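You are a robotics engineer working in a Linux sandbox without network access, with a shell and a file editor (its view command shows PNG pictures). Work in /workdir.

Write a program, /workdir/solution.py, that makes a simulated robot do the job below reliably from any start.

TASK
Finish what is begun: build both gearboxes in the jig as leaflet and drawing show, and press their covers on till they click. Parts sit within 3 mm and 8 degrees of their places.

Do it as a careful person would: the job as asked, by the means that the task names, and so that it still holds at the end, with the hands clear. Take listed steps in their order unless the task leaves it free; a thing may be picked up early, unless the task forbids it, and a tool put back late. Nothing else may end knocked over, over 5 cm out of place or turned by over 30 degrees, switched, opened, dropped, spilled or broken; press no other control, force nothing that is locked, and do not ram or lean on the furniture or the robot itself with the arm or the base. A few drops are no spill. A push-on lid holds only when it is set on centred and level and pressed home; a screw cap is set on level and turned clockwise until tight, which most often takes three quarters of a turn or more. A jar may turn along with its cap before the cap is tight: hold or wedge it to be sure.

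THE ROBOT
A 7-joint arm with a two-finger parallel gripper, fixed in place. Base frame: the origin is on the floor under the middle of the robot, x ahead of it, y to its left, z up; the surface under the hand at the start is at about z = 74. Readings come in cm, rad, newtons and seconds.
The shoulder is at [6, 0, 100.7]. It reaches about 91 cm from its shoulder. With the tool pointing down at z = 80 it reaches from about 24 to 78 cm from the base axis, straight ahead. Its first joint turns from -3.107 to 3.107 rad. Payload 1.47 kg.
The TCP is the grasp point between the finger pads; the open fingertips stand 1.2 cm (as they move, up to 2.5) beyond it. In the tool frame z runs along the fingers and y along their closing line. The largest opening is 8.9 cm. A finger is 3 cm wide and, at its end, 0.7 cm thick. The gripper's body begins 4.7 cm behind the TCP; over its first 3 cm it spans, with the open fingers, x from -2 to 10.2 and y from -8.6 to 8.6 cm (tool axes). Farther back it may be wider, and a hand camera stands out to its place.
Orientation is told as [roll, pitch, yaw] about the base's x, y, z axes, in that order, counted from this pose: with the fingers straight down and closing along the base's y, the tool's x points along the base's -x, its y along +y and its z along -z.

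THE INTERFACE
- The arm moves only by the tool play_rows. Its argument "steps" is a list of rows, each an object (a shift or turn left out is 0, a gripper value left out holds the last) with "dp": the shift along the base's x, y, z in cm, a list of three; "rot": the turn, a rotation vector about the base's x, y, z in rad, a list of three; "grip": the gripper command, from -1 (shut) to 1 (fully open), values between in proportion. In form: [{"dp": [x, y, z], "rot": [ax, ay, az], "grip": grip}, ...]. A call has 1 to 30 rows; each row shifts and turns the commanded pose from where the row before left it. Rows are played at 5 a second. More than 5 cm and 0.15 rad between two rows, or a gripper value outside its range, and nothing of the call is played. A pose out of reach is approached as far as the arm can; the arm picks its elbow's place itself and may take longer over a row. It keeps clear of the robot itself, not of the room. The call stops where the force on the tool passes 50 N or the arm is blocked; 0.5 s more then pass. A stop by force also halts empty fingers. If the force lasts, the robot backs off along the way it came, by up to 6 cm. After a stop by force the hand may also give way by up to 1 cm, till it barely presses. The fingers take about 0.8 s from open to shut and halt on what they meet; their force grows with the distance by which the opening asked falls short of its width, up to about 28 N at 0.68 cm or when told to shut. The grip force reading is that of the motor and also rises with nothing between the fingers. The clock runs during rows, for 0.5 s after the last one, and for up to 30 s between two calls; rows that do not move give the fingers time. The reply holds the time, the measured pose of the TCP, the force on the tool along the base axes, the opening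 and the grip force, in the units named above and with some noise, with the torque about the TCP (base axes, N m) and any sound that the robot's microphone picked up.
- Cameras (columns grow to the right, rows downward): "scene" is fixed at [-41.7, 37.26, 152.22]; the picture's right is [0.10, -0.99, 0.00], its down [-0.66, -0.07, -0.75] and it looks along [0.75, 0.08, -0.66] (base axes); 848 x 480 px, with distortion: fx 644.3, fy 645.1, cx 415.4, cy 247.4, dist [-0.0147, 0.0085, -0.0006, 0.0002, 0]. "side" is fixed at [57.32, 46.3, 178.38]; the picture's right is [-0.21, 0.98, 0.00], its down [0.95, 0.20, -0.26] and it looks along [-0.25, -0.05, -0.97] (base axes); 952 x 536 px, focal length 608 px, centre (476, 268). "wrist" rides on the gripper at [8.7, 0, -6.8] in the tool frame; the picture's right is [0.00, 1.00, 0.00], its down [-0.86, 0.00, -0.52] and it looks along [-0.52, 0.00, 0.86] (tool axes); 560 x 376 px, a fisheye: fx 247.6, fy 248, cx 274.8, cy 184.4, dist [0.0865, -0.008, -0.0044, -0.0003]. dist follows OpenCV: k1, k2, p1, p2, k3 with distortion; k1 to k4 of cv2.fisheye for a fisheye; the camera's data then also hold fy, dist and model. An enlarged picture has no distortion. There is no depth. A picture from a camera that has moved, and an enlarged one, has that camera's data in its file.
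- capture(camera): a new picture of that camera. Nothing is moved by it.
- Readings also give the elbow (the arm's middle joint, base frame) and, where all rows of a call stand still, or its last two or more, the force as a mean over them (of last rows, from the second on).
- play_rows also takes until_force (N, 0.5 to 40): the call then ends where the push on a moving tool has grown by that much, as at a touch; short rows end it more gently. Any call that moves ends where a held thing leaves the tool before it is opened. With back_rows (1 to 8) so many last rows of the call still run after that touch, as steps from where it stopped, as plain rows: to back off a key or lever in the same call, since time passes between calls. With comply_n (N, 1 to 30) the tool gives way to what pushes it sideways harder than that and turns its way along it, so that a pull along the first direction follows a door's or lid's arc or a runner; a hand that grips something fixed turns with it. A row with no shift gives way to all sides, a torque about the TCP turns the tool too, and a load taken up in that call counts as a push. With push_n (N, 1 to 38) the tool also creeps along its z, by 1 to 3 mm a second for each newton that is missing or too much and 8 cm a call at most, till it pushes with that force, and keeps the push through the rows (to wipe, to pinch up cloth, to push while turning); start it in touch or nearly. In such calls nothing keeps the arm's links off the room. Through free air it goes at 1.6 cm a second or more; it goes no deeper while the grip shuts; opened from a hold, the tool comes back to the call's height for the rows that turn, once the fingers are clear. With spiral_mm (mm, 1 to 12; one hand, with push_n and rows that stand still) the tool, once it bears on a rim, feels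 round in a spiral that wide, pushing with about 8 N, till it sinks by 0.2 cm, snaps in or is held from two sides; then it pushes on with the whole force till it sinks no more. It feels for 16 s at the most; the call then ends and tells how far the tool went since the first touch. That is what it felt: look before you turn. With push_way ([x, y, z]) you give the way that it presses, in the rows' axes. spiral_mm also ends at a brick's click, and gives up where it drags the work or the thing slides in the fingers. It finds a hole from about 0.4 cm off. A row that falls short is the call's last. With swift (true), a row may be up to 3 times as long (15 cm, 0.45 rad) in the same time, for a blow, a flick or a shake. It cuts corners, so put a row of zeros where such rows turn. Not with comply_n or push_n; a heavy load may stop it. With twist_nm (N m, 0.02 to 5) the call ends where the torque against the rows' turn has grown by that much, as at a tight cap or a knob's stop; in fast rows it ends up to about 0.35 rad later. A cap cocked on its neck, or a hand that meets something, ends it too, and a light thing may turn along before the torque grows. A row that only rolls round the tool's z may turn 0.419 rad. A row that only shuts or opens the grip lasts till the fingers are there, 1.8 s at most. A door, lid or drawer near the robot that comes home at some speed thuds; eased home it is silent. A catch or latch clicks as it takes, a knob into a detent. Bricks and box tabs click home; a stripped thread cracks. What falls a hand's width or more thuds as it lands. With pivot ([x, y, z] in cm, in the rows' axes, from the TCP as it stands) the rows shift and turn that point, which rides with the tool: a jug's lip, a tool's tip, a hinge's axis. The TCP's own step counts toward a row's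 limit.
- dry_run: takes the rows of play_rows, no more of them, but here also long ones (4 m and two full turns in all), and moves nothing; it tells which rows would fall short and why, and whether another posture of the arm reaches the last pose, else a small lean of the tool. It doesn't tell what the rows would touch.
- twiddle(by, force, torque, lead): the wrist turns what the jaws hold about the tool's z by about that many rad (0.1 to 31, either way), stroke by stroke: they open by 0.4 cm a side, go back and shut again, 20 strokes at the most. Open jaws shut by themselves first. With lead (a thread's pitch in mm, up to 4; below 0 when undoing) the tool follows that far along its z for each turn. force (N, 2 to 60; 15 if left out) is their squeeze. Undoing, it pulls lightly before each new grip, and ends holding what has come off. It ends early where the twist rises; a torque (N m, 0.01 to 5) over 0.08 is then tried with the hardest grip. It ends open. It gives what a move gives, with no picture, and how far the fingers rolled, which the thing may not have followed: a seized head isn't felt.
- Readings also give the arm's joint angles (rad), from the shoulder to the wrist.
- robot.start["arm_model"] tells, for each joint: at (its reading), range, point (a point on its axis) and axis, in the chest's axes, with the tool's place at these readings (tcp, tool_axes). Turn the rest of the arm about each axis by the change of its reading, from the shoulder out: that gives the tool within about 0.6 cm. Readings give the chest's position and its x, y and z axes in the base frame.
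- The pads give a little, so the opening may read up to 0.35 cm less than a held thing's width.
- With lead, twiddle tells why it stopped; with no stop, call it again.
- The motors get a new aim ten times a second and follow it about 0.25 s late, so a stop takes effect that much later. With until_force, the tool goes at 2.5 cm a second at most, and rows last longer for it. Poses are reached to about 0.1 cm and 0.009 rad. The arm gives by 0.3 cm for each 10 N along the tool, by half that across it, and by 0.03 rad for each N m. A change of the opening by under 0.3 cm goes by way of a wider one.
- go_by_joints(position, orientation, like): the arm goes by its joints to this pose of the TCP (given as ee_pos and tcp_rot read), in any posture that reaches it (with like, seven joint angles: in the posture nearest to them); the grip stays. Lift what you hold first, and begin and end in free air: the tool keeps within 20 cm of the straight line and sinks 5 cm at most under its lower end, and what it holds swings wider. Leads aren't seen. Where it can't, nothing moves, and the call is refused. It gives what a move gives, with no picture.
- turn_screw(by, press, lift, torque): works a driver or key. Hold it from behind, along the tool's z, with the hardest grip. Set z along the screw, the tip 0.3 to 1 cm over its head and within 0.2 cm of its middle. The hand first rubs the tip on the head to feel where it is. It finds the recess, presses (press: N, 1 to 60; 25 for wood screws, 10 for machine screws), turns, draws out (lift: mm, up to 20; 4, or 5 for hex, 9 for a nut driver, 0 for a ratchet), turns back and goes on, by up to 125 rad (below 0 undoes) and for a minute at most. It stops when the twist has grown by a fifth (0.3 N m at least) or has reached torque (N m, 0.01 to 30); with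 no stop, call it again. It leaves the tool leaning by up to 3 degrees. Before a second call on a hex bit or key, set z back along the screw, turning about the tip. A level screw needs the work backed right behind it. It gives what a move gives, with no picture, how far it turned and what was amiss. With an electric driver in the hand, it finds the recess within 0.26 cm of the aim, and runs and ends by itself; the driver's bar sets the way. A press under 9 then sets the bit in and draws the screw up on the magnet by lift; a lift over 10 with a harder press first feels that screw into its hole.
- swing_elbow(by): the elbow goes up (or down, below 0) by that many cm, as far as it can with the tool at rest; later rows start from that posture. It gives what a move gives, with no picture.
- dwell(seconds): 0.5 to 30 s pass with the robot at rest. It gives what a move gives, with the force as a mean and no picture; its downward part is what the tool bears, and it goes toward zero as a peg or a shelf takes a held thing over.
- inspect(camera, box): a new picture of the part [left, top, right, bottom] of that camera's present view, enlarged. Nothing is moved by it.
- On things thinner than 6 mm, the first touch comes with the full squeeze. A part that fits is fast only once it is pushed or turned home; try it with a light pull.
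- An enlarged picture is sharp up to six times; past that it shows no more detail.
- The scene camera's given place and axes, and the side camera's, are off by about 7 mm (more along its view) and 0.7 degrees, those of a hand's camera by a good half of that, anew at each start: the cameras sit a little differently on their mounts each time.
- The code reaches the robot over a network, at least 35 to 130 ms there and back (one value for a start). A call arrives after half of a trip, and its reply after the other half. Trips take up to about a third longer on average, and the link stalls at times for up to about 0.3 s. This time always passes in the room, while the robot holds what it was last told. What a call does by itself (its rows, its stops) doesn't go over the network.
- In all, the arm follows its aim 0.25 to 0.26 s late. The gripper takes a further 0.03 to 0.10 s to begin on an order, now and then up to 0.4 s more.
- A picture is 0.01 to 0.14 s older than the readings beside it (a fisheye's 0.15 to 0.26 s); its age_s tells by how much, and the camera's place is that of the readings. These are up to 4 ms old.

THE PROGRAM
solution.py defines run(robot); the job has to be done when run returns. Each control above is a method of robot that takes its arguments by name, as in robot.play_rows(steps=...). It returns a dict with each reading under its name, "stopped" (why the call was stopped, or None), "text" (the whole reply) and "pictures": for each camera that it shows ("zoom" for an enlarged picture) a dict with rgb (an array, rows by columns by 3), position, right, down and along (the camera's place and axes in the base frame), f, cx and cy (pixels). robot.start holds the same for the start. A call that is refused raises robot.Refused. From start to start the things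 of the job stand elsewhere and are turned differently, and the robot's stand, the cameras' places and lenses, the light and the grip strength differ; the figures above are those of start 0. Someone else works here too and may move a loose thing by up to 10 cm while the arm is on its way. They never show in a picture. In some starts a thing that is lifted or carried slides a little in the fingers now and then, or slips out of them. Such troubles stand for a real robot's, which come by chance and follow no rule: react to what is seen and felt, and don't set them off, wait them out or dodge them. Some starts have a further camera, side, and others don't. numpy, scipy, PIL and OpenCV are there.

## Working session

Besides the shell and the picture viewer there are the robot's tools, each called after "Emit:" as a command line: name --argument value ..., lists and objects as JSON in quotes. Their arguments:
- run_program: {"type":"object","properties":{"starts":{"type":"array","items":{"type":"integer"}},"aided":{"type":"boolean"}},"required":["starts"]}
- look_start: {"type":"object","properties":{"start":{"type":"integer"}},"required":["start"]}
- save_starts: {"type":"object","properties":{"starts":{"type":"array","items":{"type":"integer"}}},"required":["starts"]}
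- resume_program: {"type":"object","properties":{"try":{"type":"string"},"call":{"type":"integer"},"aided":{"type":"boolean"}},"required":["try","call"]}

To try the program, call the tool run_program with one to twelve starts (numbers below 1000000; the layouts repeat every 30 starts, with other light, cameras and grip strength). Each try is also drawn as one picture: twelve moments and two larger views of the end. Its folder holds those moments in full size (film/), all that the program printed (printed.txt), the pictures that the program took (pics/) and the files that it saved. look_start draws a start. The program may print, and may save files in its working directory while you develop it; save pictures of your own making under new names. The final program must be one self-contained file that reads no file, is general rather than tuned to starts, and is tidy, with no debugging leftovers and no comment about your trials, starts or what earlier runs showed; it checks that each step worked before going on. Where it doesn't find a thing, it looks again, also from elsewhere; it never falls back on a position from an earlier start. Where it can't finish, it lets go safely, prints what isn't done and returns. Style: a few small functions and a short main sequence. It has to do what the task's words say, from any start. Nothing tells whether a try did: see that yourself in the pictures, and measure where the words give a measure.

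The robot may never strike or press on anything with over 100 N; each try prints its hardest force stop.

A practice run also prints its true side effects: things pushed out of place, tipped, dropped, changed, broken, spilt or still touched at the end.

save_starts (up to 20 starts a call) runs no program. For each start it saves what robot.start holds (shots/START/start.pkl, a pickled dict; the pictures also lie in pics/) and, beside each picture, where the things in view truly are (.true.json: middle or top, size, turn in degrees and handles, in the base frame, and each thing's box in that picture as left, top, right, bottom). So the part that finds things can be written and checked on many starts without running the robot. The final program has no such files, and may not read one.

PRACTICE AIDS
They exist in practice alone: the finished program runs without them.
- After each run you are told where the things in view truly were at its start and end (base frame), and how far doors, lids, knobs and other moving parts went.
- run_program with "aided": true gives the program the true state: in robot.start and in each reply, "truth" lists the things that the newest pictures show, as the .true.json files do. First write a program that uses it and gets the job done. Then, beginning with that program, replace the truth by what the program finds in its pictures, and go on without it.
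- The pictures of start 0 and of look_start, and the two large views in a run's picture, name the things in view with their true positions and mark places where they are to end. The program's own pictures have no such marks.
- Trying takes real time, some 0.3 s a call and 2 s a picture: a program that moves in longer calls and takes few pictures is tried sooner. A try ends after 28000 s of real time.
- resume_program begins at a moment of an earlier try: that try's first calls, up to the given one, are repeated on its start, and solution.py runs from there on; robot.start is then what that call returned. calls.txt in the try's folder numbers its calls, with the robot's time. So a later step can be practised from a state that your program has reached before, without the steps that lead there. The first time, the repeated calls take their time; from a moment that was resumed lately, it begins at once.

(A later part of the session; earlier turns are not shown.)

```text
    s = pickle.loads(zlib.decompress(base64.b64decode("eNrs3Qn0bmVdL3AQUJMGbzhezfSqSxzSSjJN7P8HxAnF6aJXV2aIyHFgkMFZExHNPHlN/g45i4ioQCSRochREGccCEkNMjWPqYklqTmUl5/y2nbd8D3v1v3+fs/zfljr01qs0+7Zz342Z/d81/N7f8/c8cUf+oXtfvDP0zd23bzjYx99yCM3Nl/twCftf/CjDzlwY/MOj3r0kzY2X+eQow4+7Mm3ffgBhx5+4G0PPupxRz56/8MP3//JG5t//uGHH3jAoYccceThRx1w5MZxG5t3+sH/5uX/Fw555A//V47b2Ge7Yzf22v4RG8/deMDGrvtsv88Ox25sutrmnR555JMPOzAuucqj7rjxvD/64Z/usHn73Tf23Xffe33/8n9+8D/22e7IjUc8b6/r3Xu3s69zt03v2/L4p5216yt/5T1r39nuM0e98NwXrm1c/sebrrrp52KUTTv/aIx9dnjOxqZdnrfXPf7jF37/qHd+/2trh13/mvt973Wb1m6+5yNut8tvP2Pt7I/u/VsXH7lpy6/85r+d/NXL//yeN7zopWf++0FbPnT0h//mzuvP2LLLfv/jiP/zwYPWvnbfL38jro9xnrOxeccjY1L/zYDH/mC4693x+sfd/4hzdl9//efecYc7nHCv9R882Wc+YH3ebe78iw896R6v2Lr2h1sv/dzX37B1bbsr/rni37fM/ny7K/nn+z/450e3ucNjHn3QT7jL3d7wws+c+6a7ru/67kf80cEX77HNd3nY04/4veu8eOuWt598g+NufPLWLbPRr/j3tdmfX9ld/ueP3+XVNx161BGPPuSgIzYetrHrld/tfre+/jt3+spe6/9yvT+43bk32Pa73f7g373eh07Zunaba//Jjo857r+e3W1/+O9bdrjiz6/sbr/3Y3d75ff3uO1PePUtH733+km/ePaDX3Dintt8f9+41tUe+JHjt67d7jUX7HXIq//rPn7zh/++5TtX/PmV3d+3f+z+Dty802H7H37kD57l5p0OOPQJBx7+E+75lIOec+F/nrL3+mOO+dpHrv322/7wnl87/55vceqJF/7O/peuXfbAqzx1jxtc+KOVvuLf12Z/vm3v6fOeu7HpIVd+k//0f4+76cWX3Gv9Gx//5h3PufBm23yTN73fm97zxO3/dsv/fvDjTjv04q/+6Gb2++G/b7nZFX++zTe5ecfD9z/gsT/hcT7xA7e+39U/c5f1vV95ym3O/NU91m8f/xw3/07/+N3nn3bhWy7d8k8H7PXdfdcv+NGdfvmH/77leVf8+bb9BxWP8wlXfpPXPPe8b9/36Luv7/rGb33+nafedZtv8gHXe+2B137X+7bcfpcDPnb247/2o5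vZ7Yf/vvbAK/58m29y804HH3rkoT/p9Tz5LRfd75f/757rD3/DH7zxs0ftuX7bn3/27W76zfm3+t1bfuP1Gy/durbjzz3zhZectHXtzt9+33P+8Z3PXfv2db7y+R3etHXL399jx51v8bKta0fedtNnXvWxR2950Of+8q0P2e/YLc/+tf95352PedKWMy797ps2/djzPO7Kb/Kok3//j3a92V3X7/+cz59/zH/stX7/Pfd62PHbcJM3vMZTv/rYl2xd+9uLX7f30968de0fv3Orv/+5X3nGlnMe8JYTn//mrVvO+PA+nzjx8j8//ptH3/t1j/qDtXfc90Pnn37Np6496KV/deIe1z507cW3eNuNzv2x5/lzRxx56GE3Pmz/Jz7uJzzT4//9vl/9jW/utX7th53whudffY/1+357/azzrvHAubd7/AMOe9sDtmxdu+iuN3rRY4/euvaKU271+qtf/Iwtz3vNHZ+879Fbt1ztWbvd54h3bl17w9Yv/tllz9rYssMTnn3v733u6C2nfXr7vU/afmPtnIv/+fRf/c/hMz3tym/yVh9839FvP/pO67sfu9NdnvGie60/Kv7ZuuzvZzzTnQ84/NAnHnLjJ2468MCf9FRPfd3G0Qc/aK/1j7/1nBve6I17rP/VX1/zPp/dhpfgTr/7yH869iZb1w76m4uPPfWGX1y76EE3ecfF//b0tRs87Xd+7Xs3/OKWC15yyZ/c+fI/v+mvHvuBr5/6tCtu/Ma73+tT973128969paL73CXp2/8+EtwwP4Hz73dxz34T1+98bo91q9xxq1vtOlO98x7vpvOv/KbvNbdd/7Eyz951/Vz9zv/8N/67b3Wb3vzj172yW/Nv8kHXffCYx/71K1ru7z3wqc96Lytay8/5mPP3+W4p6zt/IzDjtk4b+uWr5762/e87eV/fuk977HbH+3+lB890+0/8NcP2u7kZ205/ybHX3TSj93kxVd+kxc+9JR73vnMtfV/fcuOj7/bUXdPfFOvccSRBx42d+X/8EVv/8JTXrX7+kuut9ODP7dD4so/5mrbb7fdld/nnpe99HF/ucv6+p/f5DY77vj+xL8BDtx81QMOfdyhR13Zd+qal+9cdvuvncuma/13+5af3267/7HXM8+7zl7b3f6X9or/05u3P2TjPi/afvOO8f+sbexz1c07HXTUgUccsbHp9E1nXv7/El/1oMMPPeryLdj/N+R9HnKV+1x7p+ds27B77nbm7S6f0saeAAAAAAAAAAAAAAAAAAAAAAAAAAAAAAAAAAAAAAAAAAAAAAAAAAAAAAAAAAAAAAAAAAAAAAAAAAAAAAAAAAAAAAAAAAAAAAAAAAAAAAAAAAAAAAAAAAAAAAAAAAAAAAAAAAAAAAAAAAAAAAAAAAAAAAAAAAAAAAAAAAAAAAAAAAAAAAAAAAAAAAAAAAAAAAAAAAAAAAAAAAAAAAAAAAAAAAAAAAAAAAAAAAAAAAAAAAAAAAAAAAAAAAAAAAAAAAAAAAAAAAAAAAAAAAAAAAAAAAAAAAAAAAAAAAAAAAAAAAAAAAAAAAAAAAAAAAAAAAAAAAAAAAAAAAAAAAAAAAAAAAAAAAAAAAAAAAAAAAAAAAAAAAAAAAAAAAAAAAAAAAAAAAAAAAAAAAAAAAAAAAAAAAAAAAAAAAAAAAAAAAAAAAAAAAAAAAAAAAAAAAAAAAAAAAAAAAAAAAAAAAAAAAAAAAAAAAAAAAAAAAAAAAAAAAAAAAAAAAAAAAAAAAAAAAAAAAAAAAAAAAAAAAAAAAAAAAAAAAAAAAAAAAAAAAAAAAAAAAAAAAAAAAAAAAAAAAAAAAAAAAAAAAAAAAAAAAAAAAAAAAAAAAAAAAAAAAAAAAAAAAAAAAAAAAAAAAAAAAAAAAAAAAAAAAAAAAAAAAAAAAAAAAAAAAAAAAAAAAAAAAAAAAAAAAAAAAAAAAAAAAAAAAAAAAAAAAAAAAAAAAAAAAAAAAAAAAAAAAAAAAAAAAAAAAAAAAAAAAAAAAAAAAAAAAAAAAAAAAAAAAAAAAAAAAAAAAAAAAAAAAAAAAAAAAAAAAAAAAAAAAAAAAAAAAAAAAAAAAAAAAAAAAAAAAAAAAAAAAAAAAAAAAAAAAAAAAAAAAAAAAAAAAAAAAAAAAAAAAAAAAAAAAAAAAAAAAAAAAAAAAAAAAAAAAAAAAAAAAAAAAAAAAAAAAAAAAAAAAAAAAAAAAAAAAAAAAAAAAAAAAAAAAAAAAAAAAAAAAAAAAAAAAAAAAAAAAAAAAAAAAAAAAAAAAAAAAAAAAAAAAAAAAAAAAAAAAAAAAAAAAAAAAAAAAAAAAAAAAAAAAAAAAAAAAAAAAAAAAAAAAAAAAAAAAAAAAAAAAAAAAAAAAAAAAAAAAAAAAAAAAAAAA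AAAAAAAAAAAAAAAAAAAAAAAAAAAAAAAAAAAAAAAAAAAAAAAAAAAAAAAAAAAAAAAAAAAAAAAAAAAAAAAAAAAAAAAAAAAAAAAAAAAAAAAAAAAAAAAAAAAAAAAAAAAAAAAAAAAAAAAAAAAAAAAAAAAAAAAAAAAAAAAAAAAAAAAAAAAAAAAAAAAAAAAAAAAAAAAAAAAAAAAAAAAAAAAAAAAAAAAAAAAAAAAAAAAAAAAAAAAAAAAAAAAAAAAAAAAAAAAAAAAAAAAAAAAAAAAAAAAAAAAAAAAAAAAAAAAAAAAAAAAAAAAAAAAAAAAAAAAAAAAAAAAAAAAAAAAAAAAAAAAAAAAAAAAAAAAAAAAAAAAAAAAAAAAAAAAAAAAAAAAAAAAAAAAAAAAAAAAAAAAAAAAAAAAAAAAAAAAAAAAAAAAAAAAAAAAAAAAAAAAAAAAAAAAAAAAAAAAAAAAAAAAAAAAAAAAAAAAAAAAAAAAAAAAAAAAAAAAAAAAAAAAAAAAAAAAAAAAAAAAAAAAAAAAAAAAAAAAAAAAAAAAAAAAAAAAAAAAAAAAAAAAAAAAAAAAAAAAAAAAAAAAAAAAAAAAAAAAAAAAAAAAAAAAAAAAAAAAAAAAAAAAAAAAAAAAAAAAAAAAAAAAAAAAAAAAAAAAAAAAAAAAAAAAAAAAAAAAAAAAAAAAAAAAAAAAAAAAAAAAAAAAAAAAAAAAAAAAAAAAAAAAAAAAAAAAAAAAAAAAAAAAAAAAAAAAAAAAAAAAAAAAAAAAAAAAAAAAAAAAAAAAAAAAAAAAAAAAAAAAAAAAAAAAAAAAAAAAAAAAAAAAAAAAAAAAAAAAAAAAAAAAAAAAAAAAAAAAAAAAAAAAAAAAAAAAAAAAAAAAAAAAAAAAAAAAAAAAAAAAAAAAAAAAAAAAAAAAAAAAAAAAAAAAAAAAAAAAAAAAAAAAAAAAAAAAAAAAAAAAAAAAAAAAAAAAAAAAAAAAAAAAAAAAAAAAAAAAAAAAAAAAAAAAAAAAAAAAAAAAAAAAAAAAAAAAAAAAAAAAAAAAAAAAAAAAAAAAAAAAAAAAAAAAAAAAAAAAAAAAAAAAAAAAAAAAAAAAAAAAAAAAAAAAAAAAAAAAAAAAAAAAAAAAAAAAAAAAAAAAAAAAAAAAAAAAAAAAAAAAAAAAAAAAAAAAAAAAAAAAAAAAAAAAAAAAAAAAAAAAAAAAAAAAAAAAAAAAAAAAAAAAAAAAAAAAAAAAAAAAAAAAAAAAAAAAAAAAAAAAAAAAAAAAAAAAAAAAAAAAAAAAAAAAAAAAAAAAAAAAAAAAAAAAAAAAAAAAAAAAAAAAAAAAAAAAAAAAAAAAAAAAAAAAAAAAAAAAAAAAAAAAAAAAAAAAAAAAAAAAAAAAAAAAAAAAAAAAAAAAAAAAAAAAAAAAAAAAAAAAAAAAAAAAAAAAAAAAAAAAAAAAAAAAAAAAAAAAAAAAAAAAAAAAAAAAAAAAAAAAAAAAAAAAAAAAAAAAAAAAAAAAAAAAAAAAAAAAAAAAAAAAAAAAAAAAAAAAAAAAAAAAAAAAAAAAAAAAAAAAAAAAAAAAAAAAAAAAAAAAAAAAAAAAAAAAAAAAAAAAAAAAAAAAAAAAAAAAAAAAAAAAAAAAAAAAAAAAAAAAAAAAAAAAAAAAAAAAAAAAAAAAAAAAAAAAAAAAAAAAAAAAAAAAAAAAAAAAAAAAAAAAAAAAAAAAAAAAAAAAAAAAAAAAAAAAAAAAAAAAAAAAAAAAAAAAAAAAAD070lvzOP5AwAAAEB7ueDX9n1xGrkiAAAAAOScCfxpcr2DvpknxvdeAAAAACAPXP6ZwJ8m1/vMq16SJsb3bgEAAADQ67nA7OxvqlzwwXu/NE2M7z0FAAAAoFIuWOUs4NRnAn+aXO8j/5wnxveOAwAAAPCzPitY5VxgdvY3VS54t42XpYnx/TcCAAAAIA/8WZ8VrHIuMDv7myoXPPvOf5YmxvffGQAAAEA/WWCV3xCsci4wO/ubKhf8rc/nifH99woAAADQx9nASr8hWOVcYHb2N1UueMofvzxNjO+/eQAAAEC+11d/4Qo1w1XOBWZnf1Plgjf/zVekifH9PQMAAAD0lg3+LPsGt9hfuELNcJVzgdnZ31S54Ks+lSfG9/cTAAAAUDUjrNA3uMX+whVqhqucC8zO/qbKBa919CvTxPj+PgMAAADZXtX64Ap9g1vsL1yhZrjKucDs7G+qXHDzrq9KE+P7exQAAABWLxPMqA0ekxFW6BvcYn/hCjXDVc4FZmd/U+WCO34sT4zv72EAAABo73xglV4gU2eEFfoGt9hfuELNcJVzgdnZ31S54NOe+Oo0Mb6/zwEAAGB5uWCVfiAZtcFjMsIKfYNb7C9coWa4yrnA7Oxvqlzwshu9Jk2M71sAAA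CAHHB5uWCVfiAZtcFjMsIKfYNb7C9coWa4yrnA7Oxvqlzwse/NE+P7rgAAANBr9jfV7wdWOB9YpRfI1Blhhb7BLfYXrlAzXOVcYHb2N1Uu+PmDX5smxve9AgAAoFJOWKU3yFS5YJV+IBm1wWMywgp9g1vsL1yhZrjKucDs7G+qXPCh135dmhjftw0AAIBKtcJVeoNMlQtW6QeSURs8JiOs0De4xf7CFWqGq5wLzM7+psoFLzgrT4zvOwkAACAbrFQrXKU3yFS5YJV+IBm1wWMywgp9g1vsL1yhZrjKucDs7G+qXPBejzw+TYzv+woAANB3ntharXCV3iBT5YJV+oFk1AaPyQgr9A1usb9whZrhKucCs7O/qXLBc3Z+fZoY3zcWAACg7zyxtVrhKr1BpsoFq/QDyagNHpMRVugb3GJ/4Qo1w1XOBWZnf1Plgnc6PU+M7zsLAADQp1me2FqtcJXeIFPlglX6gWTUBo/JCCv0DW6xv3CFmuEq5wKzs7+pcsG/eOgJaWJ831kAAIA+zfLE1mqFq/QGmSoXrNIPJKM2eExGWKFvcIv9hSvUDFc5F5id/U2VC97yKm9IE+P7zgIAAPRplie2VitcpTfIVLlglX4gGbXBYzLCCn2DW+wvXKFmuMq5wOzsb6pc8LVvyhPj+84CAAD0aZYntlYrXKU3yFS5YJV+IBm1wWMywgp9g1vsL1yhZrjKucDs7G+qXPB69z8xTYzvOwsAANCnWZ7YWq1wld4gU+WCVfqBZNQGj8kIK/QNbrG/cIWa4SrnArOzv6lywRf+e54Y33cWAACgT7M8sbVa4Sq9QabKBav0A8moDR6TEVboG9xif+EKNcNVzgVmZ39T5YJXf+0b08T4vrMAAAB9muWJrdUKV+kNMlUuWKUfSEZt8JiMsELf4Bb7C1eoGa5yLjA7+5sqF/zDu5+UJsb3nQUAAOjTLE9srVa4Sm+QqXLBKv1AMmqDx2SEFfoGt9hfuELNcJVzgdnZ31S54LcuzRPj+84CAAD0aZYntlYrXKU3yFS5YJV+IBm1wWMywgp9g1vsL1yhZrjKucDs7G+qXPDQl7wpTYzvOwsAANCnWZ7YWq1wld4gU+WCVfqBZNQGj8kIK/QNbrG/cIWa4SrnArOzv6lywa13eXOaGN93FgAAoE+zPLG1WuEqvUGmygWr9APJqA0ekxFW6BvcYn/hCjXDVc4FZmd/U+WCv/+FPDG+7ywAAECfZnlia7XCVXqDTJULVukHklEbPCYjrNA3uMX+whVqhqucC8zO/qbKBS/a/JY0Mb7vLAAAQJ9meWJrtcJVeoNMlQtW6QeSURs8JiOs0De4xf7CFWqGq5wLzM7+psoF993t5DQxvu8sAPTpSW/Mtex7qPqMKqwF496hlufR0zr0si5T/T02zyxPbK1WuEpvkKlywSr9QDJqg8dkhBX6BrfYX7hCzXCVc4HZ2d9UueB5f5cnxrfnAoA+96Zf2/fFqZZ9D1WfUYW1YNw71PI8elqHXtZlkbn/LL9vszyxtVrhKr1BpsoFq/QDyagNHpMRVugb3GJ/4Qo1w1XOBWZnf1Plgnc55pQ0Mb59JADyxD73qAd9M9ey76HqM6qwFox7h1qeR0/r0Mu6LDL3n2W2OMsTW6sVrtIbZKpcsEo/kIza4DEZYYW+wS32F65QM1zlXGB29jdVLnjGrU5NE+PbSwKw6nrdo37mVS9Jtex7qPqMKqwF496hlufR0zr0si6LzH2YLf6037hZntharXCV3iBT5YJV+oFk1AaPyQgr9A1usb9whZrhKucCs7O/qXLB21yQJ8a3lwRg1fW6R33w3i9Ntex7qPqMKqwF496hlufR0zr0si6LzH2YLf60ueIsT2ytVrhKb5CpcsEq/UAyaoPHZIQV+ga32F+4Qs1wlXOB2dnfVLngCU/+8zQxvr0kAKuu1z3qR/4517LvoeozqrAWjHuHWp5HT+vQy7osMvdhthi54k/zjZvlia3VClfpDTJVLlilH0hGbfCYjLBC3+AW+wtXqBmuci4wO/ubKhe84U1OSxPj20sCsOp63aPebeNlqZZ9D1WfUYW1YNw71PI8elqHXtZlkbkPs8XIFX+ab9wsT2ytVrhKb5CpcsEq/UAyaoPHZIQV+ga32F+4Qs1wlXOB2dnfVLngxvvzxPj2kgCsul73qGff+c9SLfseqj6jCmvBuHeo5Xn0tA69rMsicx9mi5Erjq1/jutmeWJrtcJVeoNMlQtW6QeSURs8JiOs0De4xf7CFWqGq5wLzM7+psoFdz7sL9LE+PaSAKx6z+de96i/9flcy76Hqs+owlow7h1qeR49rUMv67LI3IfZYuSKY+uf47pZntharXCV3iBT5YJV+oFk1AaPyQgr9A1usb9whZrhKucCs7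O/qXLBY6771jQxvv0kAKve87nXPeopf/zyVMu+h6rPqMJaMO4dankePa1DL+uyyNyH2WLkilH/POasYlw3yxNbqxWu0htkqlywSj+QjNrgMRlhhb7BLfYXrlAzXOVcYHb2N1Uu+N2z88T49pMArHrP5173qDf/zVekWvY9VH1GFdaCce9Qy/PoaR16WZdF5j7MFiNXjPrnMT2g47pZntharXCV3iBT5YJV+oFk1AaPyQgr9A1usb9whZrhKucCs7O/qXLBIx51epoY334SgFXv+dzrHvVVn8q17Huo+owqrAXj3qGW59HTOvSyLovMfZgtRq4Y9c9jekDHdbM8sbVa4Sq9QabKBav0A8moDR6TEVboG9xif+EKNcNVzgVmZ39T5YJf/oW/TBPj208CsOo9n3vdo17r6FemWvY9VH1GFdaCce9Qy/PoaR16WZdF5j7MFiNXjPrnMT2g47pZntharXCV3iBT5YJV+oFk1AaPyQgr9A1usb9whZrhKucCs7O/qXLBR5yRJ8a3nwRg1Xs+97pH3bzrq1It+x6qPqMKa8G4d6jlefS0Dr2syyJzH2aLkStG/fOYHtBx3SxPbK1WuEpvkKlywSr9QDJqg8dkhBX6BrfYX7hCzXCVc4HZ2d9UueCnf++MNDG+/SQAqyz2W73uUXf8WK5l30PVZ1RhLRj3DrU8j57WoZd1WWTuw2wxcsWofx72gN7WXDGum+WJrdUKV+kNMlUuWKUfSEZt8JiMsELf4Bb7C1eoGa5yLjA7+5sqF7z/jn+VJsa3nwRglcV+q9c96tOe+OpUy76Hqs+owlow7h1qeR49rUMv67LI3IfZYuSKUf887AG9rb+rGNfN8sTWaoWr9AaZKhes0g8kozZ4TEZYoW9wi/2FK9QMVzkXmJ39TZULfuAteWJ8+0kAVlnst3rdo152o9ekWvY9VH1GFdaCce9Qy/PoaR16WZdF5j7MFiNXjPrnYQ/oyBW35axiXDfLE1urFa7SG2SqXLBKP5CM2uAxGWGFvsEt9heuUDNc5VxgdvY3VS64xwPflibGt58EYJXFfqvXPepj35tr2fdQ9RlVWAvGvUMtz6OndehlXRaZ+zBbjFwx6p+HPaAjV9yWs4px3SxPbK1WuEpvkKlywSr9QDJqg8dkhBX6BrfYX7hCzXCVc4HZ2d9UueCZ38kT49tPArDKYr/V6x718we/NtWy76HqM6qwFox7h1qeR0/r0Mu6LDL3YbYYuWLUPw97QEeuuC09oOO6WZ7YWq1wld4gU+WCVfqBZNQGj8kIK/QNbrG/cIWa4SrnArOzv6lywV8//q/TxPj2kwCssthv9bpHfei1X5dq2fdQ9RlVWAvGvUMtz6OndehlXRaZ+zBbjFwx6p+HPaAjV4yzivO+cXHdLE9srVa4Sm+QqXLBKv1AMmqDx2SEFfoGt9hfuELNcJVzgdnZ31S54En3PDNNjG8/CcAqi/1Wr3vUC87Ktex7qPqMKqwF496hlufR0zr0si6LzH2YLUauGPXPwx7QkSvGWcV537i4bpYntlYrXKU3yFS5YJV+IBm1wWMywgp9g1vsL1yhZrjKucDs7G+qXPDG/5onxrefBGBVxe/bx36r1z3qvR55fKpl30PVZ1RhLRj3DrU8j57WoZd1WWTuw2wxcsWofx72gI5cMc4qzvvOxXWzPLG1WuEqvUGmygWr9APJqA0ekxFW6BvcYn/hCjXDVc4FZmd/U+WCL33Z29PE+PaUAKyq+H372G/1ukc9Z+fXp1r2PVR9RhXWgnHvUMvz6GkdelmXReY+zBYjV4z652EP6MgV46zivO9cXDfLE1urFa7SG2SqXLBKP5CM2uAxGWGFvsEt9heuUDNc5VxgdvY3VS74S+vvSBPj21MCsKri9+1jv9XrHvVOp+da9j1UfUYV1oJx71DL8+hpHXpZl0XmPswWI1eM+udhD+jIFeOs4rzvXFw3yxNbqxWu0htkqlywSj+QjNrgMRlhhb7BLfYXrlAzXOVcYHb2N1Uu+Nwv5onx7SkBWFXx+/ax3+p1j/oXDz0h1bLvoeozqrAWjHuHWp5HT+vQy7osMvdhthi5YtQ/D3tAR64YZxXnfefiulme2FqtcJXeIFPlglX6gWTUBo/JCCv0DW6xv3CFmuEq5wKzs7+pcsHvv+CsNDG+PSUAqyp+3z72W73uUW95lTekWvY9VH1GFdaCce9Qy/PoaR16WZdF5j7MFiNXjPrnYQ/oyBXjrOK871xcN8sTW6sVrtIbZKpcsEo/kIza4DEZYYW+wS32F65QM1zlXGB29jdVLviEO7wzTYxvTwnAqorft4/9Vq971Ne+Kdey76HqM6qwFox7h1qeR0/r0Mu6LDL3YbYYuWLUPw97QEeuGGcV533n4rpZntharX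CV3iBT5YJV+oFk1AaPyQgr9A1usb9whZrhKucCs7O/qXLBSy/JE+PbUwKwquL37WO/1ese9Xr3PzHVsu+h6jOqsBaMe4dankdP69DLuiwy92G2GLli1D8Pe0BHrhhnFed95+K6WZ7YWq1wld4gU+WCVfqBZNQGj8kIK/QNbrG/cIWa4SrnArOzv6lywUcde3aaGN+eEoBVFb9vH/utXveoL/z3XMu+h6rPqMJaMO4dankePa1DL+uyyNyH2WLkilH/POwBHblinFWc952L62Z5Ymu1wlV6g0yVC1bpB5JRGzwmI6zQN7jF/sIVaoarnAvMzv6mygUvuc2WNDG+PSUAqyp+3z72W73uUa/+2jemWvY9VH1GFdaCce9Qy/PoaR16WZdF5j7MFiNXjPrnYQ/oyBXjrOK871xcN8sTW6sVrtIbZKpcsEo/kIza4DEZYYW+wS32F65QM1zlXGB29jdVLrjfhXlifHtKAFZV/L597Ld63aP+4d1PSrXse6j6jCqsBePeoZbn0dM69LIui8x9mC1Grhj1z8Me0JErxlnFed+5uG6WJ7ZWK1ylN8hUuWCVfiAZtcFjMsIKfYNb7C9coWa4yrnA7Oxvqlzw/Ke+K02Mb08JwKqK37eP/Vave9RvXZpr2fdQ9RlVWAvGvUMtz6OndehlXRaZ+zBbjFwx6p+HPaAjV4yzivO+c3HdLE9srVa4Sm+QqXLBKv1AMmqDx2SEFfoGt9hfuELNcJVzgdnZ31S54N43fXeaGN+eEoBVFb9vH/utXveoh77kTamWfQ9Vn1GFtWDcO9TyPHpah17WZZG5D7PFyBWj/nnYAzpyxTirOO87F9fN8sTWaoWr9AaZKhes0g8kozZ4TEZYoW9wi/2FK9QMVzkXmJ39TZULnvXBPDG+PSUAqyp+3z72W73uUbfe5c2pln0PVZ9RhbVg3DvU8jx6Wode1mWRuQ+zxcgVo/552AM6csU4qzjvOxfXzfLE1mqFq/QGmSoXrNIPJKM2eExGWKFvcIv9hSvUDFc5F5id/U2VC+52+DlpYnx7SgBWVfy+fey3et2j/v4Xci37Hqo+owprwbh3qOV59LQOvazLInMfZouRK0b987AHdOSKcVZx3ncurpvlia3VClfpDTJVLlilH0hGbfCYjLBC3+AW+wtXqBmuci4wO/ubKhc8+frnponx7SkBWFXx+/ax3+p1j3rR5rekWvY9VH1GFdaCce9Qy/PoaR16WZdF5j7MFiNXjPrnYQ/oyBXjrOK871xcN8sTW6sVrtIbZKpcsEo/kIza4DEZYYW+wS32F65QM1zlXGB29jdVLnizd+eJ8e0pAVhV8fv2sd/qdY+6724np1r2PVR9RhXWgnHvUMvz6GkdelmXReY+zBYjV4z652EP6MgV46zivO9cXDfLE1urFa7SG2SqXLBKP5CM2uAxGWGFvsEt9heuUDNc5VxgdvY3VS74ik3vSRPj21MCsKri9+1jv9XrHvW8v8u17Huo+owqrAXj3qGW59HTOvSyLovMfZgtRq4Y9c/DHtCRK8ZZxXnfubhulie2VitcpTfIVLlglX4gGbXBYzLCCn2DW+wvXKFmuMq5wOzsb6pccJdrnpcmxrenBGBVxe/bx36r1z3qXY45JdWy76HqM6qwFox7h1qeR0/r0Mu6LDL3YbYYuWLUPw97QEeuGGcV533n4rpZntharXCV3iBT5YJV+oFk1AaPyQgr9A1usb9whZrhKucCs7O/qXLB578tT4xvTwnAqorft4/9Vq971DNudWqqZd9D1WdUYS0Y9w61PI+e1qGXdVlk7sNsMXLFqH8e9oCOXDHOKs77zsV1szyxtVrhKr1BpsoFq/QDyagNHpMRVugb3GJ/4Qo1w1XOBWZnf1Plgld5+HvTxPj2lACsqvh9+9hv9bpHvc0FuZZ9D1WfUYW1YNw71PI8elqHXtZlkbkPs8XIFaP+edgDOnLFOKs47zsX183yxNZqhav0BpkqF6zSDySjNnhMRlihb3CL/YUr1AxXOReYnf1NlQs+5arvSxPj21MCsKri9+1jv9XrHvWEJ/95qmXfQ9VnVGEtGPcOtTyPntahl3VZZO7DbDFyxah/HvaAjlwxzirO+87FdbM8sbVa4Sq9QabKBav0A8moDR6TEVboG9xif+EKNcNVzgVmZ39T5YJfPyVPjG9PCcCqit+3j/1Wr3vUG97ktFTLvoeqz6jCWjDuHWp5Hj2tQy/rssjch9li5IpR/zzsAR25YpxVnPedi+t<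 truncated 1681 characters >MXLFqH8e9oCOXDHOKs77zsV1szyxtVrhKr1BpsoFq/QDyagNHpMRVugb3GJ/4Qo1w1XOBWZnf1Plgle93cfSxPj2lACsqvh9+9hv9bpH/fXj/zrVsu+h6jOqsBaMe4dankdP69DLuiwy92G2GLli1D8Pe0BHrhhnFed95+K6WZ7YWq1wld4gU+WCVfqBZNQGj8kIK/QNbrG/cIWa4SrnArOzv6lywWdclCfGt6cEYFXF79vHfqvXPepJ9zwz1bLvoeozqrAWjHuHWp5HT+vQy7osMvdhthi5YtQ/D3tAR64YZxXnfefiulme2FqtcJXeIFPlglX6gWTUBo/JCCv0DW6xv3CFmuEq5wKzs7+pcsFvPv3jaWJ8e0oAVlX8vn3st3rdo974X3Mt+x6qPqMKa8G4d6jlefS0Dr2syyJzH2aLkStG/fOwB3TkinFWcd53Lq6b5Ymt1QpX6Q0yVS5YpR9IRm3wmIywQt/gFvsLV6gZrnIuMDv7myoXPPjmF6SJ8e0pAVhV8fv2sd/qdY/60pe9PdWy76HqM6qwFox7h1qeR0/r0Mu6LDL3YbYYuWLUPw97QEeuGGcV533n4rpZntharXCV3iBT5YJV+oFk1AaPyQgr9A1usb9whZrhKucCs7O/qXLBL3w4T4xvTwnAqorft4/9Vq971F9af0eqZd9D1WdUYS0Y9w61PI+e1qGXdVlk7sNsMXLFqH8e9oCOXDHOKs77zsV1szyxtVrhKr1BpsoFq/QDyagNHpMRVugb3GJ/4Qo1w1XOBWZnf1Plgg878m/SxPj2lACsqvh9+9hv9bpHfe4Xcy37Hqo+owprwbh3qOV59LQOvazLInMfZouRK0b987AHdOSKcVZx3ncurpvlia3VClfpDTJVLlilH0hGbfCYjLBC3+AW+wtXqBmuci4wO/ubKhf8xA0uTBPj21MCsKri9+1jv9XrHvX7Lzgr1bLvoeozqrAWjHuHWp5HT+vQy7osMvdhthi5YtQ/D3tAR64YZxXnfefiulme2FqtcJXeIFPlglX6gWTUBo/JCCv0DW6xv3CFmuEq5wKzs7+pcsF7n5snxrenBGBVxe/bx36r1z3qE+7wzlTLvoeqz6jCWjDuHWp5Hj2tQy/rssjch9li5IpR/zzsAR25YpxVnPedi+tmeWJrtcJVeoNMlQtW6QeSURs8JiOs0De4xf7CFWqGq5wLzM7+psoF3/OYT6SJ8e0pAVhV8fv2sd/qdY966SW5ln0PVZ9RhbVg3DvU8jx6Wode1mWRuQ+zxcgVo/552AM6csU4qzjvOxfXzfLE1mqFq/QGmSoXrNIPJKM2eExGWKFvcIv9hSvUDFc5F5id/U2VC+7+yxelifHtKQFYVfH79rHf6nWP+qhjz0617Huo+owqrAXj3qGW59HTOvSyLovMfZgtRq4Y9c/DHtCRK8ZZxXnfubhulie2VitcpTfIVLlglX4gGbXBYzLCCn2DW+wvXKFmuMq5wOzsb6pc8PQz88T49pQArKr4ffvYb/W6R73kNltSLfseqj6jCmvBuHeo5Xn0tA69rMsicx9mi5ErRv3zsAd05IpxVnHedy6um+WJrdUKV+kNMlUuWKUfSEZt8JiMsELf4Bb7C1eoGa5yLjA7+5sqF7z1/n+bJsa3pwRgVcXv28d+q9c96n4X5lr2PVR9RhXWgnHvUMvz6GkdelmXReY+zBYjV4z652EP6MgV46zivO9cXDfLE1urFa7SG2SqXLBKP5CM2uAxGWGFvsEt9heuUDNc5VxgdvY3VS74+qt/Mk2Mb08JwKqK37eP/Vave9Tzn/quVMu+h6rPqMJaMO4dankePa1DL+uyyNyH2WLkilH/POwBHblinFWc952L62Z5Ymu1wlV6g0yVC1bpB5JRGzwmI6zQN7jF/sIVaoarnAvMzv6mygVvcFqeGN+eEoBVFb9vH/utXveoe9/03amWfQ9Vn1GFtWDcO9TyPHpah17WZZG5D7PFyBWj/nnYAzpyxTirOO87F9fN8sTWaoWr9AaZKhes0g8kozZ4TEZYoW9wi/2FK9QMVzkXmJ39TZULvujBn0oT49tTArCq4vftY7/V6x71rA/mWvY9VH1GFdaCce9Qy/PoaR16WZdF5j7MFiNXjPrnYQ/oyBXjrOK871xcN8sTW6sVrtIbZKpcsEo/kIza4DEZYYW+wS32F65QM1zlXGB29jdVLniN7+eJ8e0pAVhV8fv2sd/qdY+62+HnpFr2PVR9RhXWgnHvUMvz6GkdelmXReY+zBYjV4z652EP6MgV46zivO9cXDfLE1urFa7SG2SqXLBKP5CM2uAxGWGFvsEt9heuUDNc5VxgdvY3VS74rBM/nSbGt6cEYFXF79vH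fqvXPerJ1z831bLvoeozqrAWjHuHWp5HT+vQy7osMvdhthi5YtQ/D3tAR64YZxXnfefiulme2FqtcJXeIFPlglX6gWTUBo/JCCv0DW6xv3CFmuEq5wKzs7+pcsFv3+fv0sT49pQArKr4ffvYb/W6R73Zu3Mt+x6qPqMKa8G4d6jlefS0Dr2syyJzH2aLkStG/fOwB3TkinFWcd53Lq6b5Ymt1QpX6Q0yVS5YpR9IRm3wmIywQt/gFvsLV6gZrnIuMDv7myoXfPw38sT49pQArKr4ffvYb/W6R33FpvekWvY9VH1GFdaCce9Qy/PoaR16WZdF5j7MFiNXjPrnYQ/oyBXjrOK871xcN8sTW6sVrtIbZKpcsEo/kIza4DEZYYW+wS32F65QM1zlXGB29jdVLvilV16cJsa3pwRgVcXv28d+q9c96i7XPC/Vsu+h6jOqsBaMe4dankdP69DLuiwy92G2GLli1D8Pe0BHrhhnFed95+K6WZ7YWq1wld4gU+WCVfqBZNQGj8kIK/QNbrG/cIWa4SrnArOzv6lywf3vekmaGN+eEoBVFb9vH/utXveoz39brmXfQ9VnVGEtGPcOtTyPntahl3VZZO7DbDFyxah/HvaAjlwxzirO+87FdbM8sbVa4Sq9QabKBav0A8moDR6TEVboG9xif+EKNcNVzgVmZ39T5YKf/EqeGN+eEoBVFb9vH/utXveoV3n4e1Mt+x6qPqMKa8G4d6jlefS0Dr2syyJzH2aLkStG/fOwB3TkinFWcd53Lq6b5Ymt1QpX6Q0yVS5YpR9IRm3wmIywQt/gFvsLV6gZrnIuMDv7myoXvN9xf58mxrenBGBVxe/bx36r1z3qU676vlTLvoeqz6jCWjDuHWp5Hj2tQy/rssjch9li5IpR/zzsAR25YpxVnPedi+tmeWJrtcJVeoNMlQtW6QeSURs8JiOs0De4xf7CFWqGq5wLzM7+psoF3/87n0kT49tTArCq4vftY7/V6x7166fkWvY9VH1GFdaCce9Qy/PoaR16WZdF5j7MFiNXjPrnYQ/oyBXjrOK871xcN8sTW6sVrtIbZKpcsEo/kIza4DEZYYW+wS32F65QM1zlXGB29jdVLrj2uTwxvj0lAKsqft8+9lu97lEfs9/7Uy37Hqo+owprwbh3qOV59LQOvazLInMfZouRK0b987AHdOSKcVZx3ncurpvlia3VClfpDTJVLlilH0hGbfCYjLBC3+AW+wtXqBmuci4wO/ubKhd82/P+IU2Mb08JwKqK37eP/Vave9TPfi/Xsu+h6jOqsBaMe4dankdP69DLuiwy92G2GLli1D8Pe0BHrhhnFed95+K6WZ7YWq1wld4gU+WCVfqBZNQGj8kIK/QNbrG/cIWa4SrnArOzv6lywdv9xmfTxPj2lACsqvh9+9hv9bpHfcgJH0i17Huo+owqrAXj3qGW59HTOvSyLovMfZgtRq4Y9c/DHtCRK8ZZxXnfubhulie2VitcpTfIVLlglX4gGbXBYzLCCn2DW+wvXKFmuMq5wOzsb6pc8I2fzBPj21MCsKri9+1jv9XrHvXj+3ww1bLvoeozqrAWjHuHWp5HT+vQy7osMvdhthi5YtQ/D3tAR64YZxXnfefiulme2FqtcJXeIFPlglX6gWTUBo/JCCv0DW6xv3CFmuEq5wKzs7+pcsEbPfNzaWJ8e0oAVlX8vn3st3rdo97jslzLvoeqz6jCWjDuHWp5Hj2tQy/rssjch9li5IpR/zzsAR25YpxVnPedi+tmeWJrtcJVeoNMlQtW6QeSURs8JiOs0De4xf7CFWqGq5wLzM7+psoFX3KLz6eJ8e0pAVhV8fv2sd/qdY/6rpd/KNWy76HqM6qwFox7h1qeR0/r0Mu6LDL3YbYYuWLUPw97QEeuGGcV533n4rpZntharXCV3iBT5YJV+oFk1AaPyQgr9A1usb9whZrhKucCs7O/qXLBX/xonhjfnhKAVRW/bx/7rV73qHfc88Opln0PVZ9RhbVg3DvU8jx6Wode1mWRuQ+zxcgVo/552AM6csU4qzjvOxfXzfLE1mqFq/QGmSoXrNIPJKM2eExGWKFvcIv9hSvUDFc5F5id/U2VCx77hH9ME+PbUwKwquL37WO/1ese9bQv5Vr2PVR9RhXWgnHvUMvz6GkdelmXReY+zBYjV4z652EP6MgV46zivO9cXDfLE1urFa7SG2SqXLBKP5CM2uAxGWGFvsEt9heuUDNc5VxgdvY3VS74H7/yhTQxvj0lAKsqft8+9lu97lFv8afnp1r2PVR9RhXWgnHvUMvz6GkdelmXReY+zBYjV4z652EP6MgV46zivO9cXDfLE1urFa7SG2SqXLBKP5CM2uAxGWGFvsEt9heuUDNc5VxgdvY3VS54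1Hl5Ynx7SgBWVfy+fey3et2jvuaOH0m17Huo+owqrAXj3qGW59HTOvSyLovMfZgtRq4Y9c/DHtCRK8ZZxXnfubhulie2VitcpTfIVLlglX4gGbXBYzLCCn2DW+wvXKFmuMq5wOzsb6pc8KuP25omxrenBGBVxe/bx36r1z3qdf8h17LvoeozqrAWjHuHWp5HT+vQy7osMvdhthi5YtQ/D3tAR64YZxXnfefiulme2FqtcJXeIFPlglX6gWTUBo/JCCv0DW6xv3CFmuEq5wKzs7+pcsFHXuuLaWJ8e0oAVlX8vn3st3rdo77guR9Ntex7qPqMKqwF496hlufR0zr0si6LzH2YLUauGPXPwx7QkSvGWcV537m4bpYntlYrXKU3yFS5YJV+IBm1wWMywgp9g1vsL1yhZrjKucDs7G+qXPDid+SJ8e0pAVhV8fv2sd/qdY961dt9LNWy76HqM6qwFox7h1qeR0/r0Mu6LDL3YbYYuWLUPw97QEeuGGcV533n4rpZntharXCV3iBT5YJV+oFk1AaPyQgr9A1usb9whZrhKucCs7O/qXLB/33AP6WJ8e0pAVhV8fv2sd/qdY/6jItyLfseqj6jCmvBuHeo5Xn0tA69rMsicx9mi5ErRv3zsAd05IpxVnHedy6um+WJrdUKV+kNMlUuWKUfSEZt8JiMsELf4Bb7C1eoGa5yLjA7+5sqF/zwNb6UJsa3pwRgVcXv28d+q9c96jef/vFUy76Hqs+owlow7h1qeR49rUMv67LI3IfZYuSKUf887AEduWKcVZz3nYvrZnlia7XCVXqDTJULVukHklEbPCYjrNA3uMX+whVqhqucC8zO/qbKBfd6a54Y354SgFUVv28f+61e96gH3/yCVMu+h6rPqMJaMO4dankePa1DL+uyyNyH2WLkilH/POwBHblinFWc952L62Z5Ymu1wlV6g0yVC1bpB5JRGzwmI6zQN7jF/sIVaoarnAvMzv6mygXf8ZAvp4nx7SkBWFXx+/ax3+p1j/qFD+da9j1UfUYV1oJx71DL8+hpHXpZl0XmPswWI1eM+udhD+jIFeOs4rzvXFw3yxNbqxWu0htkqlywSj+QjNrgMRlhhb7BLfYXrlAzXOVcYHb2N1UuePvtv5ImxrenBGBVxe/bx36r1z3qw478m1TLvoeqz6jCWjDuHWp5Hj2tQy/rssjch9li5IpR/zzsAR25YpxVnPedi+tmeWJrtcJVeoNMlQtW6QeSURs8JiOs0De4xf7CFWqGq5wLzM7+psoF33xSnhjfnhKAVRW/bx/7rV73qJ+4wYWpln0PVZ9RhbVg3DvU8jx6Wode1mWRuQ+zxcgVo/552AM6csU4qzjvOxfXzfLE1mqFq/QGmSoXrNIPJKM2eExGWKFvcIv9hSvUDFc5F5id/U2VC/6v+/1zmhjfnhKAVRW/bx/7rV73qPc+N9ey76HqM6qwFox7h1qeR0/r0Mu6LDL3YbYYuWLUPw97QEeuGGcV533n4rpZntharXCV3iBT5YJV+oFk1AaPyQgr9A1usb9whZrhKucCs7O/qXLBl38rT4xvTwnAqorft4/9Vq971Pc85hOpln0PVZ9RhbVg3DvU8jx6Wode1mWRuQ+zxcgVo/552AM6csU4qzjvOxfXzfLE1mqFq/QGmSoXrNIPJKM2eExGWKFvcIv9hSvUDFc5F5id/U2VC/7ya76aJsa3pwRgVcXv28d+q9c96u6/fFGqZd9D1WdUYS0Y9w61PI+e1qGXdVlk7sNsMXLFqH8e9oCOXDHOKs77zsV1szyxtVrhKr1BpsoFq/QDyagNHpMRVugb3GJ/4Qo1w1XOBWZnf1Plgs+726VpYnx7SgBWVfy+fey3et2jnn5mrmXfQ9VnVGEtGPcOtTyPntahl3VZZO7DbDFyxah/HvaAjlwxzirO+87FdbM8sbVa4Sq9QabKBav0A8moDR6TEVboG9xif+EKNcNVzgVmZ39T5YLbX5onxrenBGBVxe/bx36r1z3qrff/21TLvoeqz6jCWjDuHWp5Hj2tQy/rssjch9li5IpR/zzsAR25YpxVnPedi+tmeWJrtcJVeoNMlQtW6QeSURs8JiOs0De4xf7CFWqGq5wLzM7+psoFn/zir6WJ8e0pAVhV8fv2sd/qdY/6+qt/MtWy76HqM6qwFox7h1qeR0/r0Mu6LDL3YbYYuWLUPw97QEeuGGcV533n4rpZntharXCV3iBT5YJV+oFk1AaPyQgr9A1usb9whZrhKucCs7O/qXLBf9n9X9LE+PaUAKyq+H372G/1uke9wWm5ln0PVZ9RhbVg3DvU8jx6Wode1mWRuQ+zxcgVo/552AM6csU4qzjvOxfXzfLE1mqFq/QGmSoXrNIPJKM2eExGWKFvcIv9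hSvUDFc5F5id/U2VC276xzwxvj0lAKsqft8+9lu97lFf9OBPpVr2PVR9RhXWgnHvUMvz6GkdelmXReY+zBYjV4z652EP6MgV46zivO9cXDfLE1urFa7SG2SqXLBKP5CM2uAxGWGFvsEt9heuUDNc5VxgdvY3VS74D8//1zQxvj0lAKsqft8+9lu97lGv8f1cy76Hqs+owlow7h1qeR49rUMv67LI3IfZYuSKUf887AEduWKcVZz3nYvrZnlia7XCVXqDTJULVukHklEbPCYjrNA3uMX+whVqhqucC8zO/qbKBf/P7b+eJsa3pwRgVcXv28d+q9c96rNO/HSqZd9D1WdUYS0Y9w61PI+e1qGXdVlk7sNsMXLFqH8e9oCOXDHOKs77zsV1szyxtVrhKr1BpsoFq/QDyagNHpMRVugb3GJ/4Qo1w1XOBWZnf1Plgh/9dJ4Y354SgFUVv28f+61e96jfvs/fpVr2PVR9RhXWgnHvUMvz6GkdelmXReY+zBYjV4z652EP6MgV46zivO9cXDfLE1urFa7SG2SqXLBKP5CM2uAxGWGFvsEt9heuUDNc5VxgdvY3VS5492ddlibGt6cEYFXF79vHfqvXPerjv5Fr2fdQ9RlVWAvGvUMtz6OndehlXRaZ+zBbjFwx6p+HPaAjV4yzivO+c3HdLE9srVa4Sm+QqXLBKv1AMmqDx2SEFfoGt9hfuELNcJVzgdnZ31S54JZb/luaGN+eEoBVFb9vH/utXveoX3rlxamWfQ9Vn1GFtWDcO9TyPHpah17WZZG5D7PFyBWj/nnYAzpyxTirOO87F9fN8sTWaoWr9AaZKhes0g8kozZ4TEZYoW9wi/2FK9QMVzkXmJ39TZUL3uHjeWJ8e0oAVlX8vn3st3rdo+5/10tSLfseqj6jCmvBuHeo5Xn0tA69rMsicx9mi5ErRv3zsAd05IpxVnHedy6um+WJrdUKV+kNMlUuWKUfSEZt8JiMsELf4Bb7C1eoGa5yLjA7+5sqFzz1Sd9IE+PbUwKwquL37WO/1ese9ZNfybXse6j6jCqsBePeoZbn0dM6/L/27h7UsqsK4Ph7iQlqRCyMnWKlYqEEuzSCKQwOM0qwCSnE0cAUg2kmVgo2UQcmlS8WFoqVYBkEi4AIIloIIjYW4keM3yiCokaNMct4YCPC9Wyy71p7398PVhDh5n6cm//lbM55e5Xjsue9t2uLsa4Y9z+3e0DHumJcq3jody4et60nznavcJW9QUatC1bZDyTj3uCeNcIK+wbPuL9whXuGq1wXmL32N2pd8E1v/HPaxPM7pzTGGHOqE3/fPs63Vj1Hfd9nfpQ6x34NVT+jCsfC9H2HZn4fKx2HVY7Lnvferi3GumLc/9zuAR3rinGt4qHfuXjctp44273CVfYGGbUuWGU/kIx7g3vWCCvsGzzj/sIV7hmucl1g9trfqHXBz38rb+L5nVMaY4w51Ym/bx/nW6ueo3773h+nzrFfQ9XPqMKxMH3foZnfx0rHYZXjsue9t2uLsa4Y9z+3e0DHumJcq3jody4et60nznavcJW9QUatC1bZDyTj3uCeNcIK+wbPuL9whXuGq1wXmL32N2pd8O5H/pI28fzOKY0xxpzqxN+3j/OtVc9R3/l07hz7NVT9jCocC9P3HZr5fax0HFY5Lnvee7u2GOuKcf9zuwd0rCvGtYqHfuficdt64mz3ClfZG2TUumCV/UAy7g3uWSOssG/wjPsLV7hnuMp1gdlrf6PWBR9/3V/TJp7fOaUxxphTnfj79nG+teo56ldv/iR1jv0aqn5GFY6F6fsOzfw+VjoOqxyXPe+9XVuMdcW4/7ndAzrWFeNaxUO/c/G4bT1xtnuFq+wNMmpdsMp+IBn3BvesEVbYN3jG/YUr3DNc5brA7LW/UeuCd3wtb+L5nVMaY4w51Ym/bx/nW6ueo779np+mzrFfQ9XPqMKxMH3foZnfx0rHYZXjsue9t2uLsa4Y9z+3e0DHumJcq3jody4et60nznavcJW9QUatC1bZDyTj3uCeNcIK+wbPuL9whXuGq1wXmL32N2pd8OMPP5s28fzOKY0xxpzqxN+3j/OtVc9Rv/SD3Dn2a6j6GVU4FqbvOzTz+1jpOKxyXPa893ZtMdYV4/7ndg/oWFeMaxUP/c7F47b1xNnuFa6yN8iodcEq+4Fk3Bvcs0ZYYd/gGfcXrnDPcJXrArPX/katC/7pVX9Lm3h+55TGGGNOdeLv28f51qrnqG/4xNOpc+zXUPUzqnAsTN93aOb3sdJxWOW47Hnv7dpirCvG/c/tHtCxrhjXKh76nYvHbeuJs90rXGVvkFHrglX2A8m4N7hnjbDCvsEz7i9c4Z7hKtcFZq/9jVoXvP6VvInnd05pjDHmVCf+vn2cb616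jvrZN/8sdY79Gqp+RhWOhen7Ds38PlY6Dqsclz3vvV1bjHXFuP+53QM61hXjWsVDv3PxuG09cbZ7havsDTJqXbDKfiAZ9wb3rBFW2Dd4xv2FK9wzXOW6wOy1v1Hrgs889Pe0ied3TmmMMeZUJ/6+fZxvrXqO+urv5s6xX0PVz6jCsTB936GZ38dKx2GV47Lnvbdri7GuGPc/t3tAx7piXKt46HcuHretJ852r3CVvUFGrQtW2Q8k497gnjXCCvsGz7i/cIV7hqtcF5i99jdqXfCh2/+RNvH8zimNMcac6sTft4/zrVXPUR/76DOpc+zXUPUzqnAsTN93aOb3sdJxWOW47Hnv7dpirCvG/c/tHtCxrhjXKh76nYvHbeuJs90rXGVvkFHrglX2A8m4N7hnjbDCvsEz7i9c4Z7hKtcFZq/9jVoX/P6X8yae3zmlMcaYU534+/ZxvrXqOepzr/956hz7NVT9jCocC9P3HZr5fax0HFY5Lnvee7u2GOuKcf9zuwd0rCvGtYqHfuficdt64mz3ClfZG2TUumCV/UAy7g3uWSOssG/wjPsLV7hnuMp1gdlrf6PWBS898FzaxPM7pzTGGHOqE3/fPs63Vj1HffSbuXPs11D1M6pwLEzfd2jm97HScVjluOx57+3aYqwrxv3P7R7Qsa4Y1yoe+p2Lx23ribPdK1xlb5BR64JV9gPJuDe4Z42wwr7BM+4vXOGe4SrXBWav/Y1aF/zGs3kTz++c0hhjzKlO/H37ON9a9Rz1d9d/kTrHfg1VP6MKx8L0fYdmfh8rHYdVjsue996uLca6Ytz/3O4BHeuKca3iod+5eNy2njjbvcJV9gYZtS5YZT+QjHuDe9YIK+wbPOP+whXuGa5yXWD22t+odcF7v/jPtInnd05pjDHmVCf+vn2cb616jvrh1/4ydY79Gqp+RhWOhen7Ds38PlY6Dqsclz3vvV1bjHXFuP+53QM61hXjWsVDv3PxuG09cbZ7havsDTJqXbDKfiAZ9wb3rBFW2Dd4xv2FK9wzXOW6wOy1v1Hrgk/e/3zaxPM7pzTGGHOqE3/fPs63Vj1H/eFTuXPs11D1M6pwLEzfd2jm97HScVjluOx57+3aY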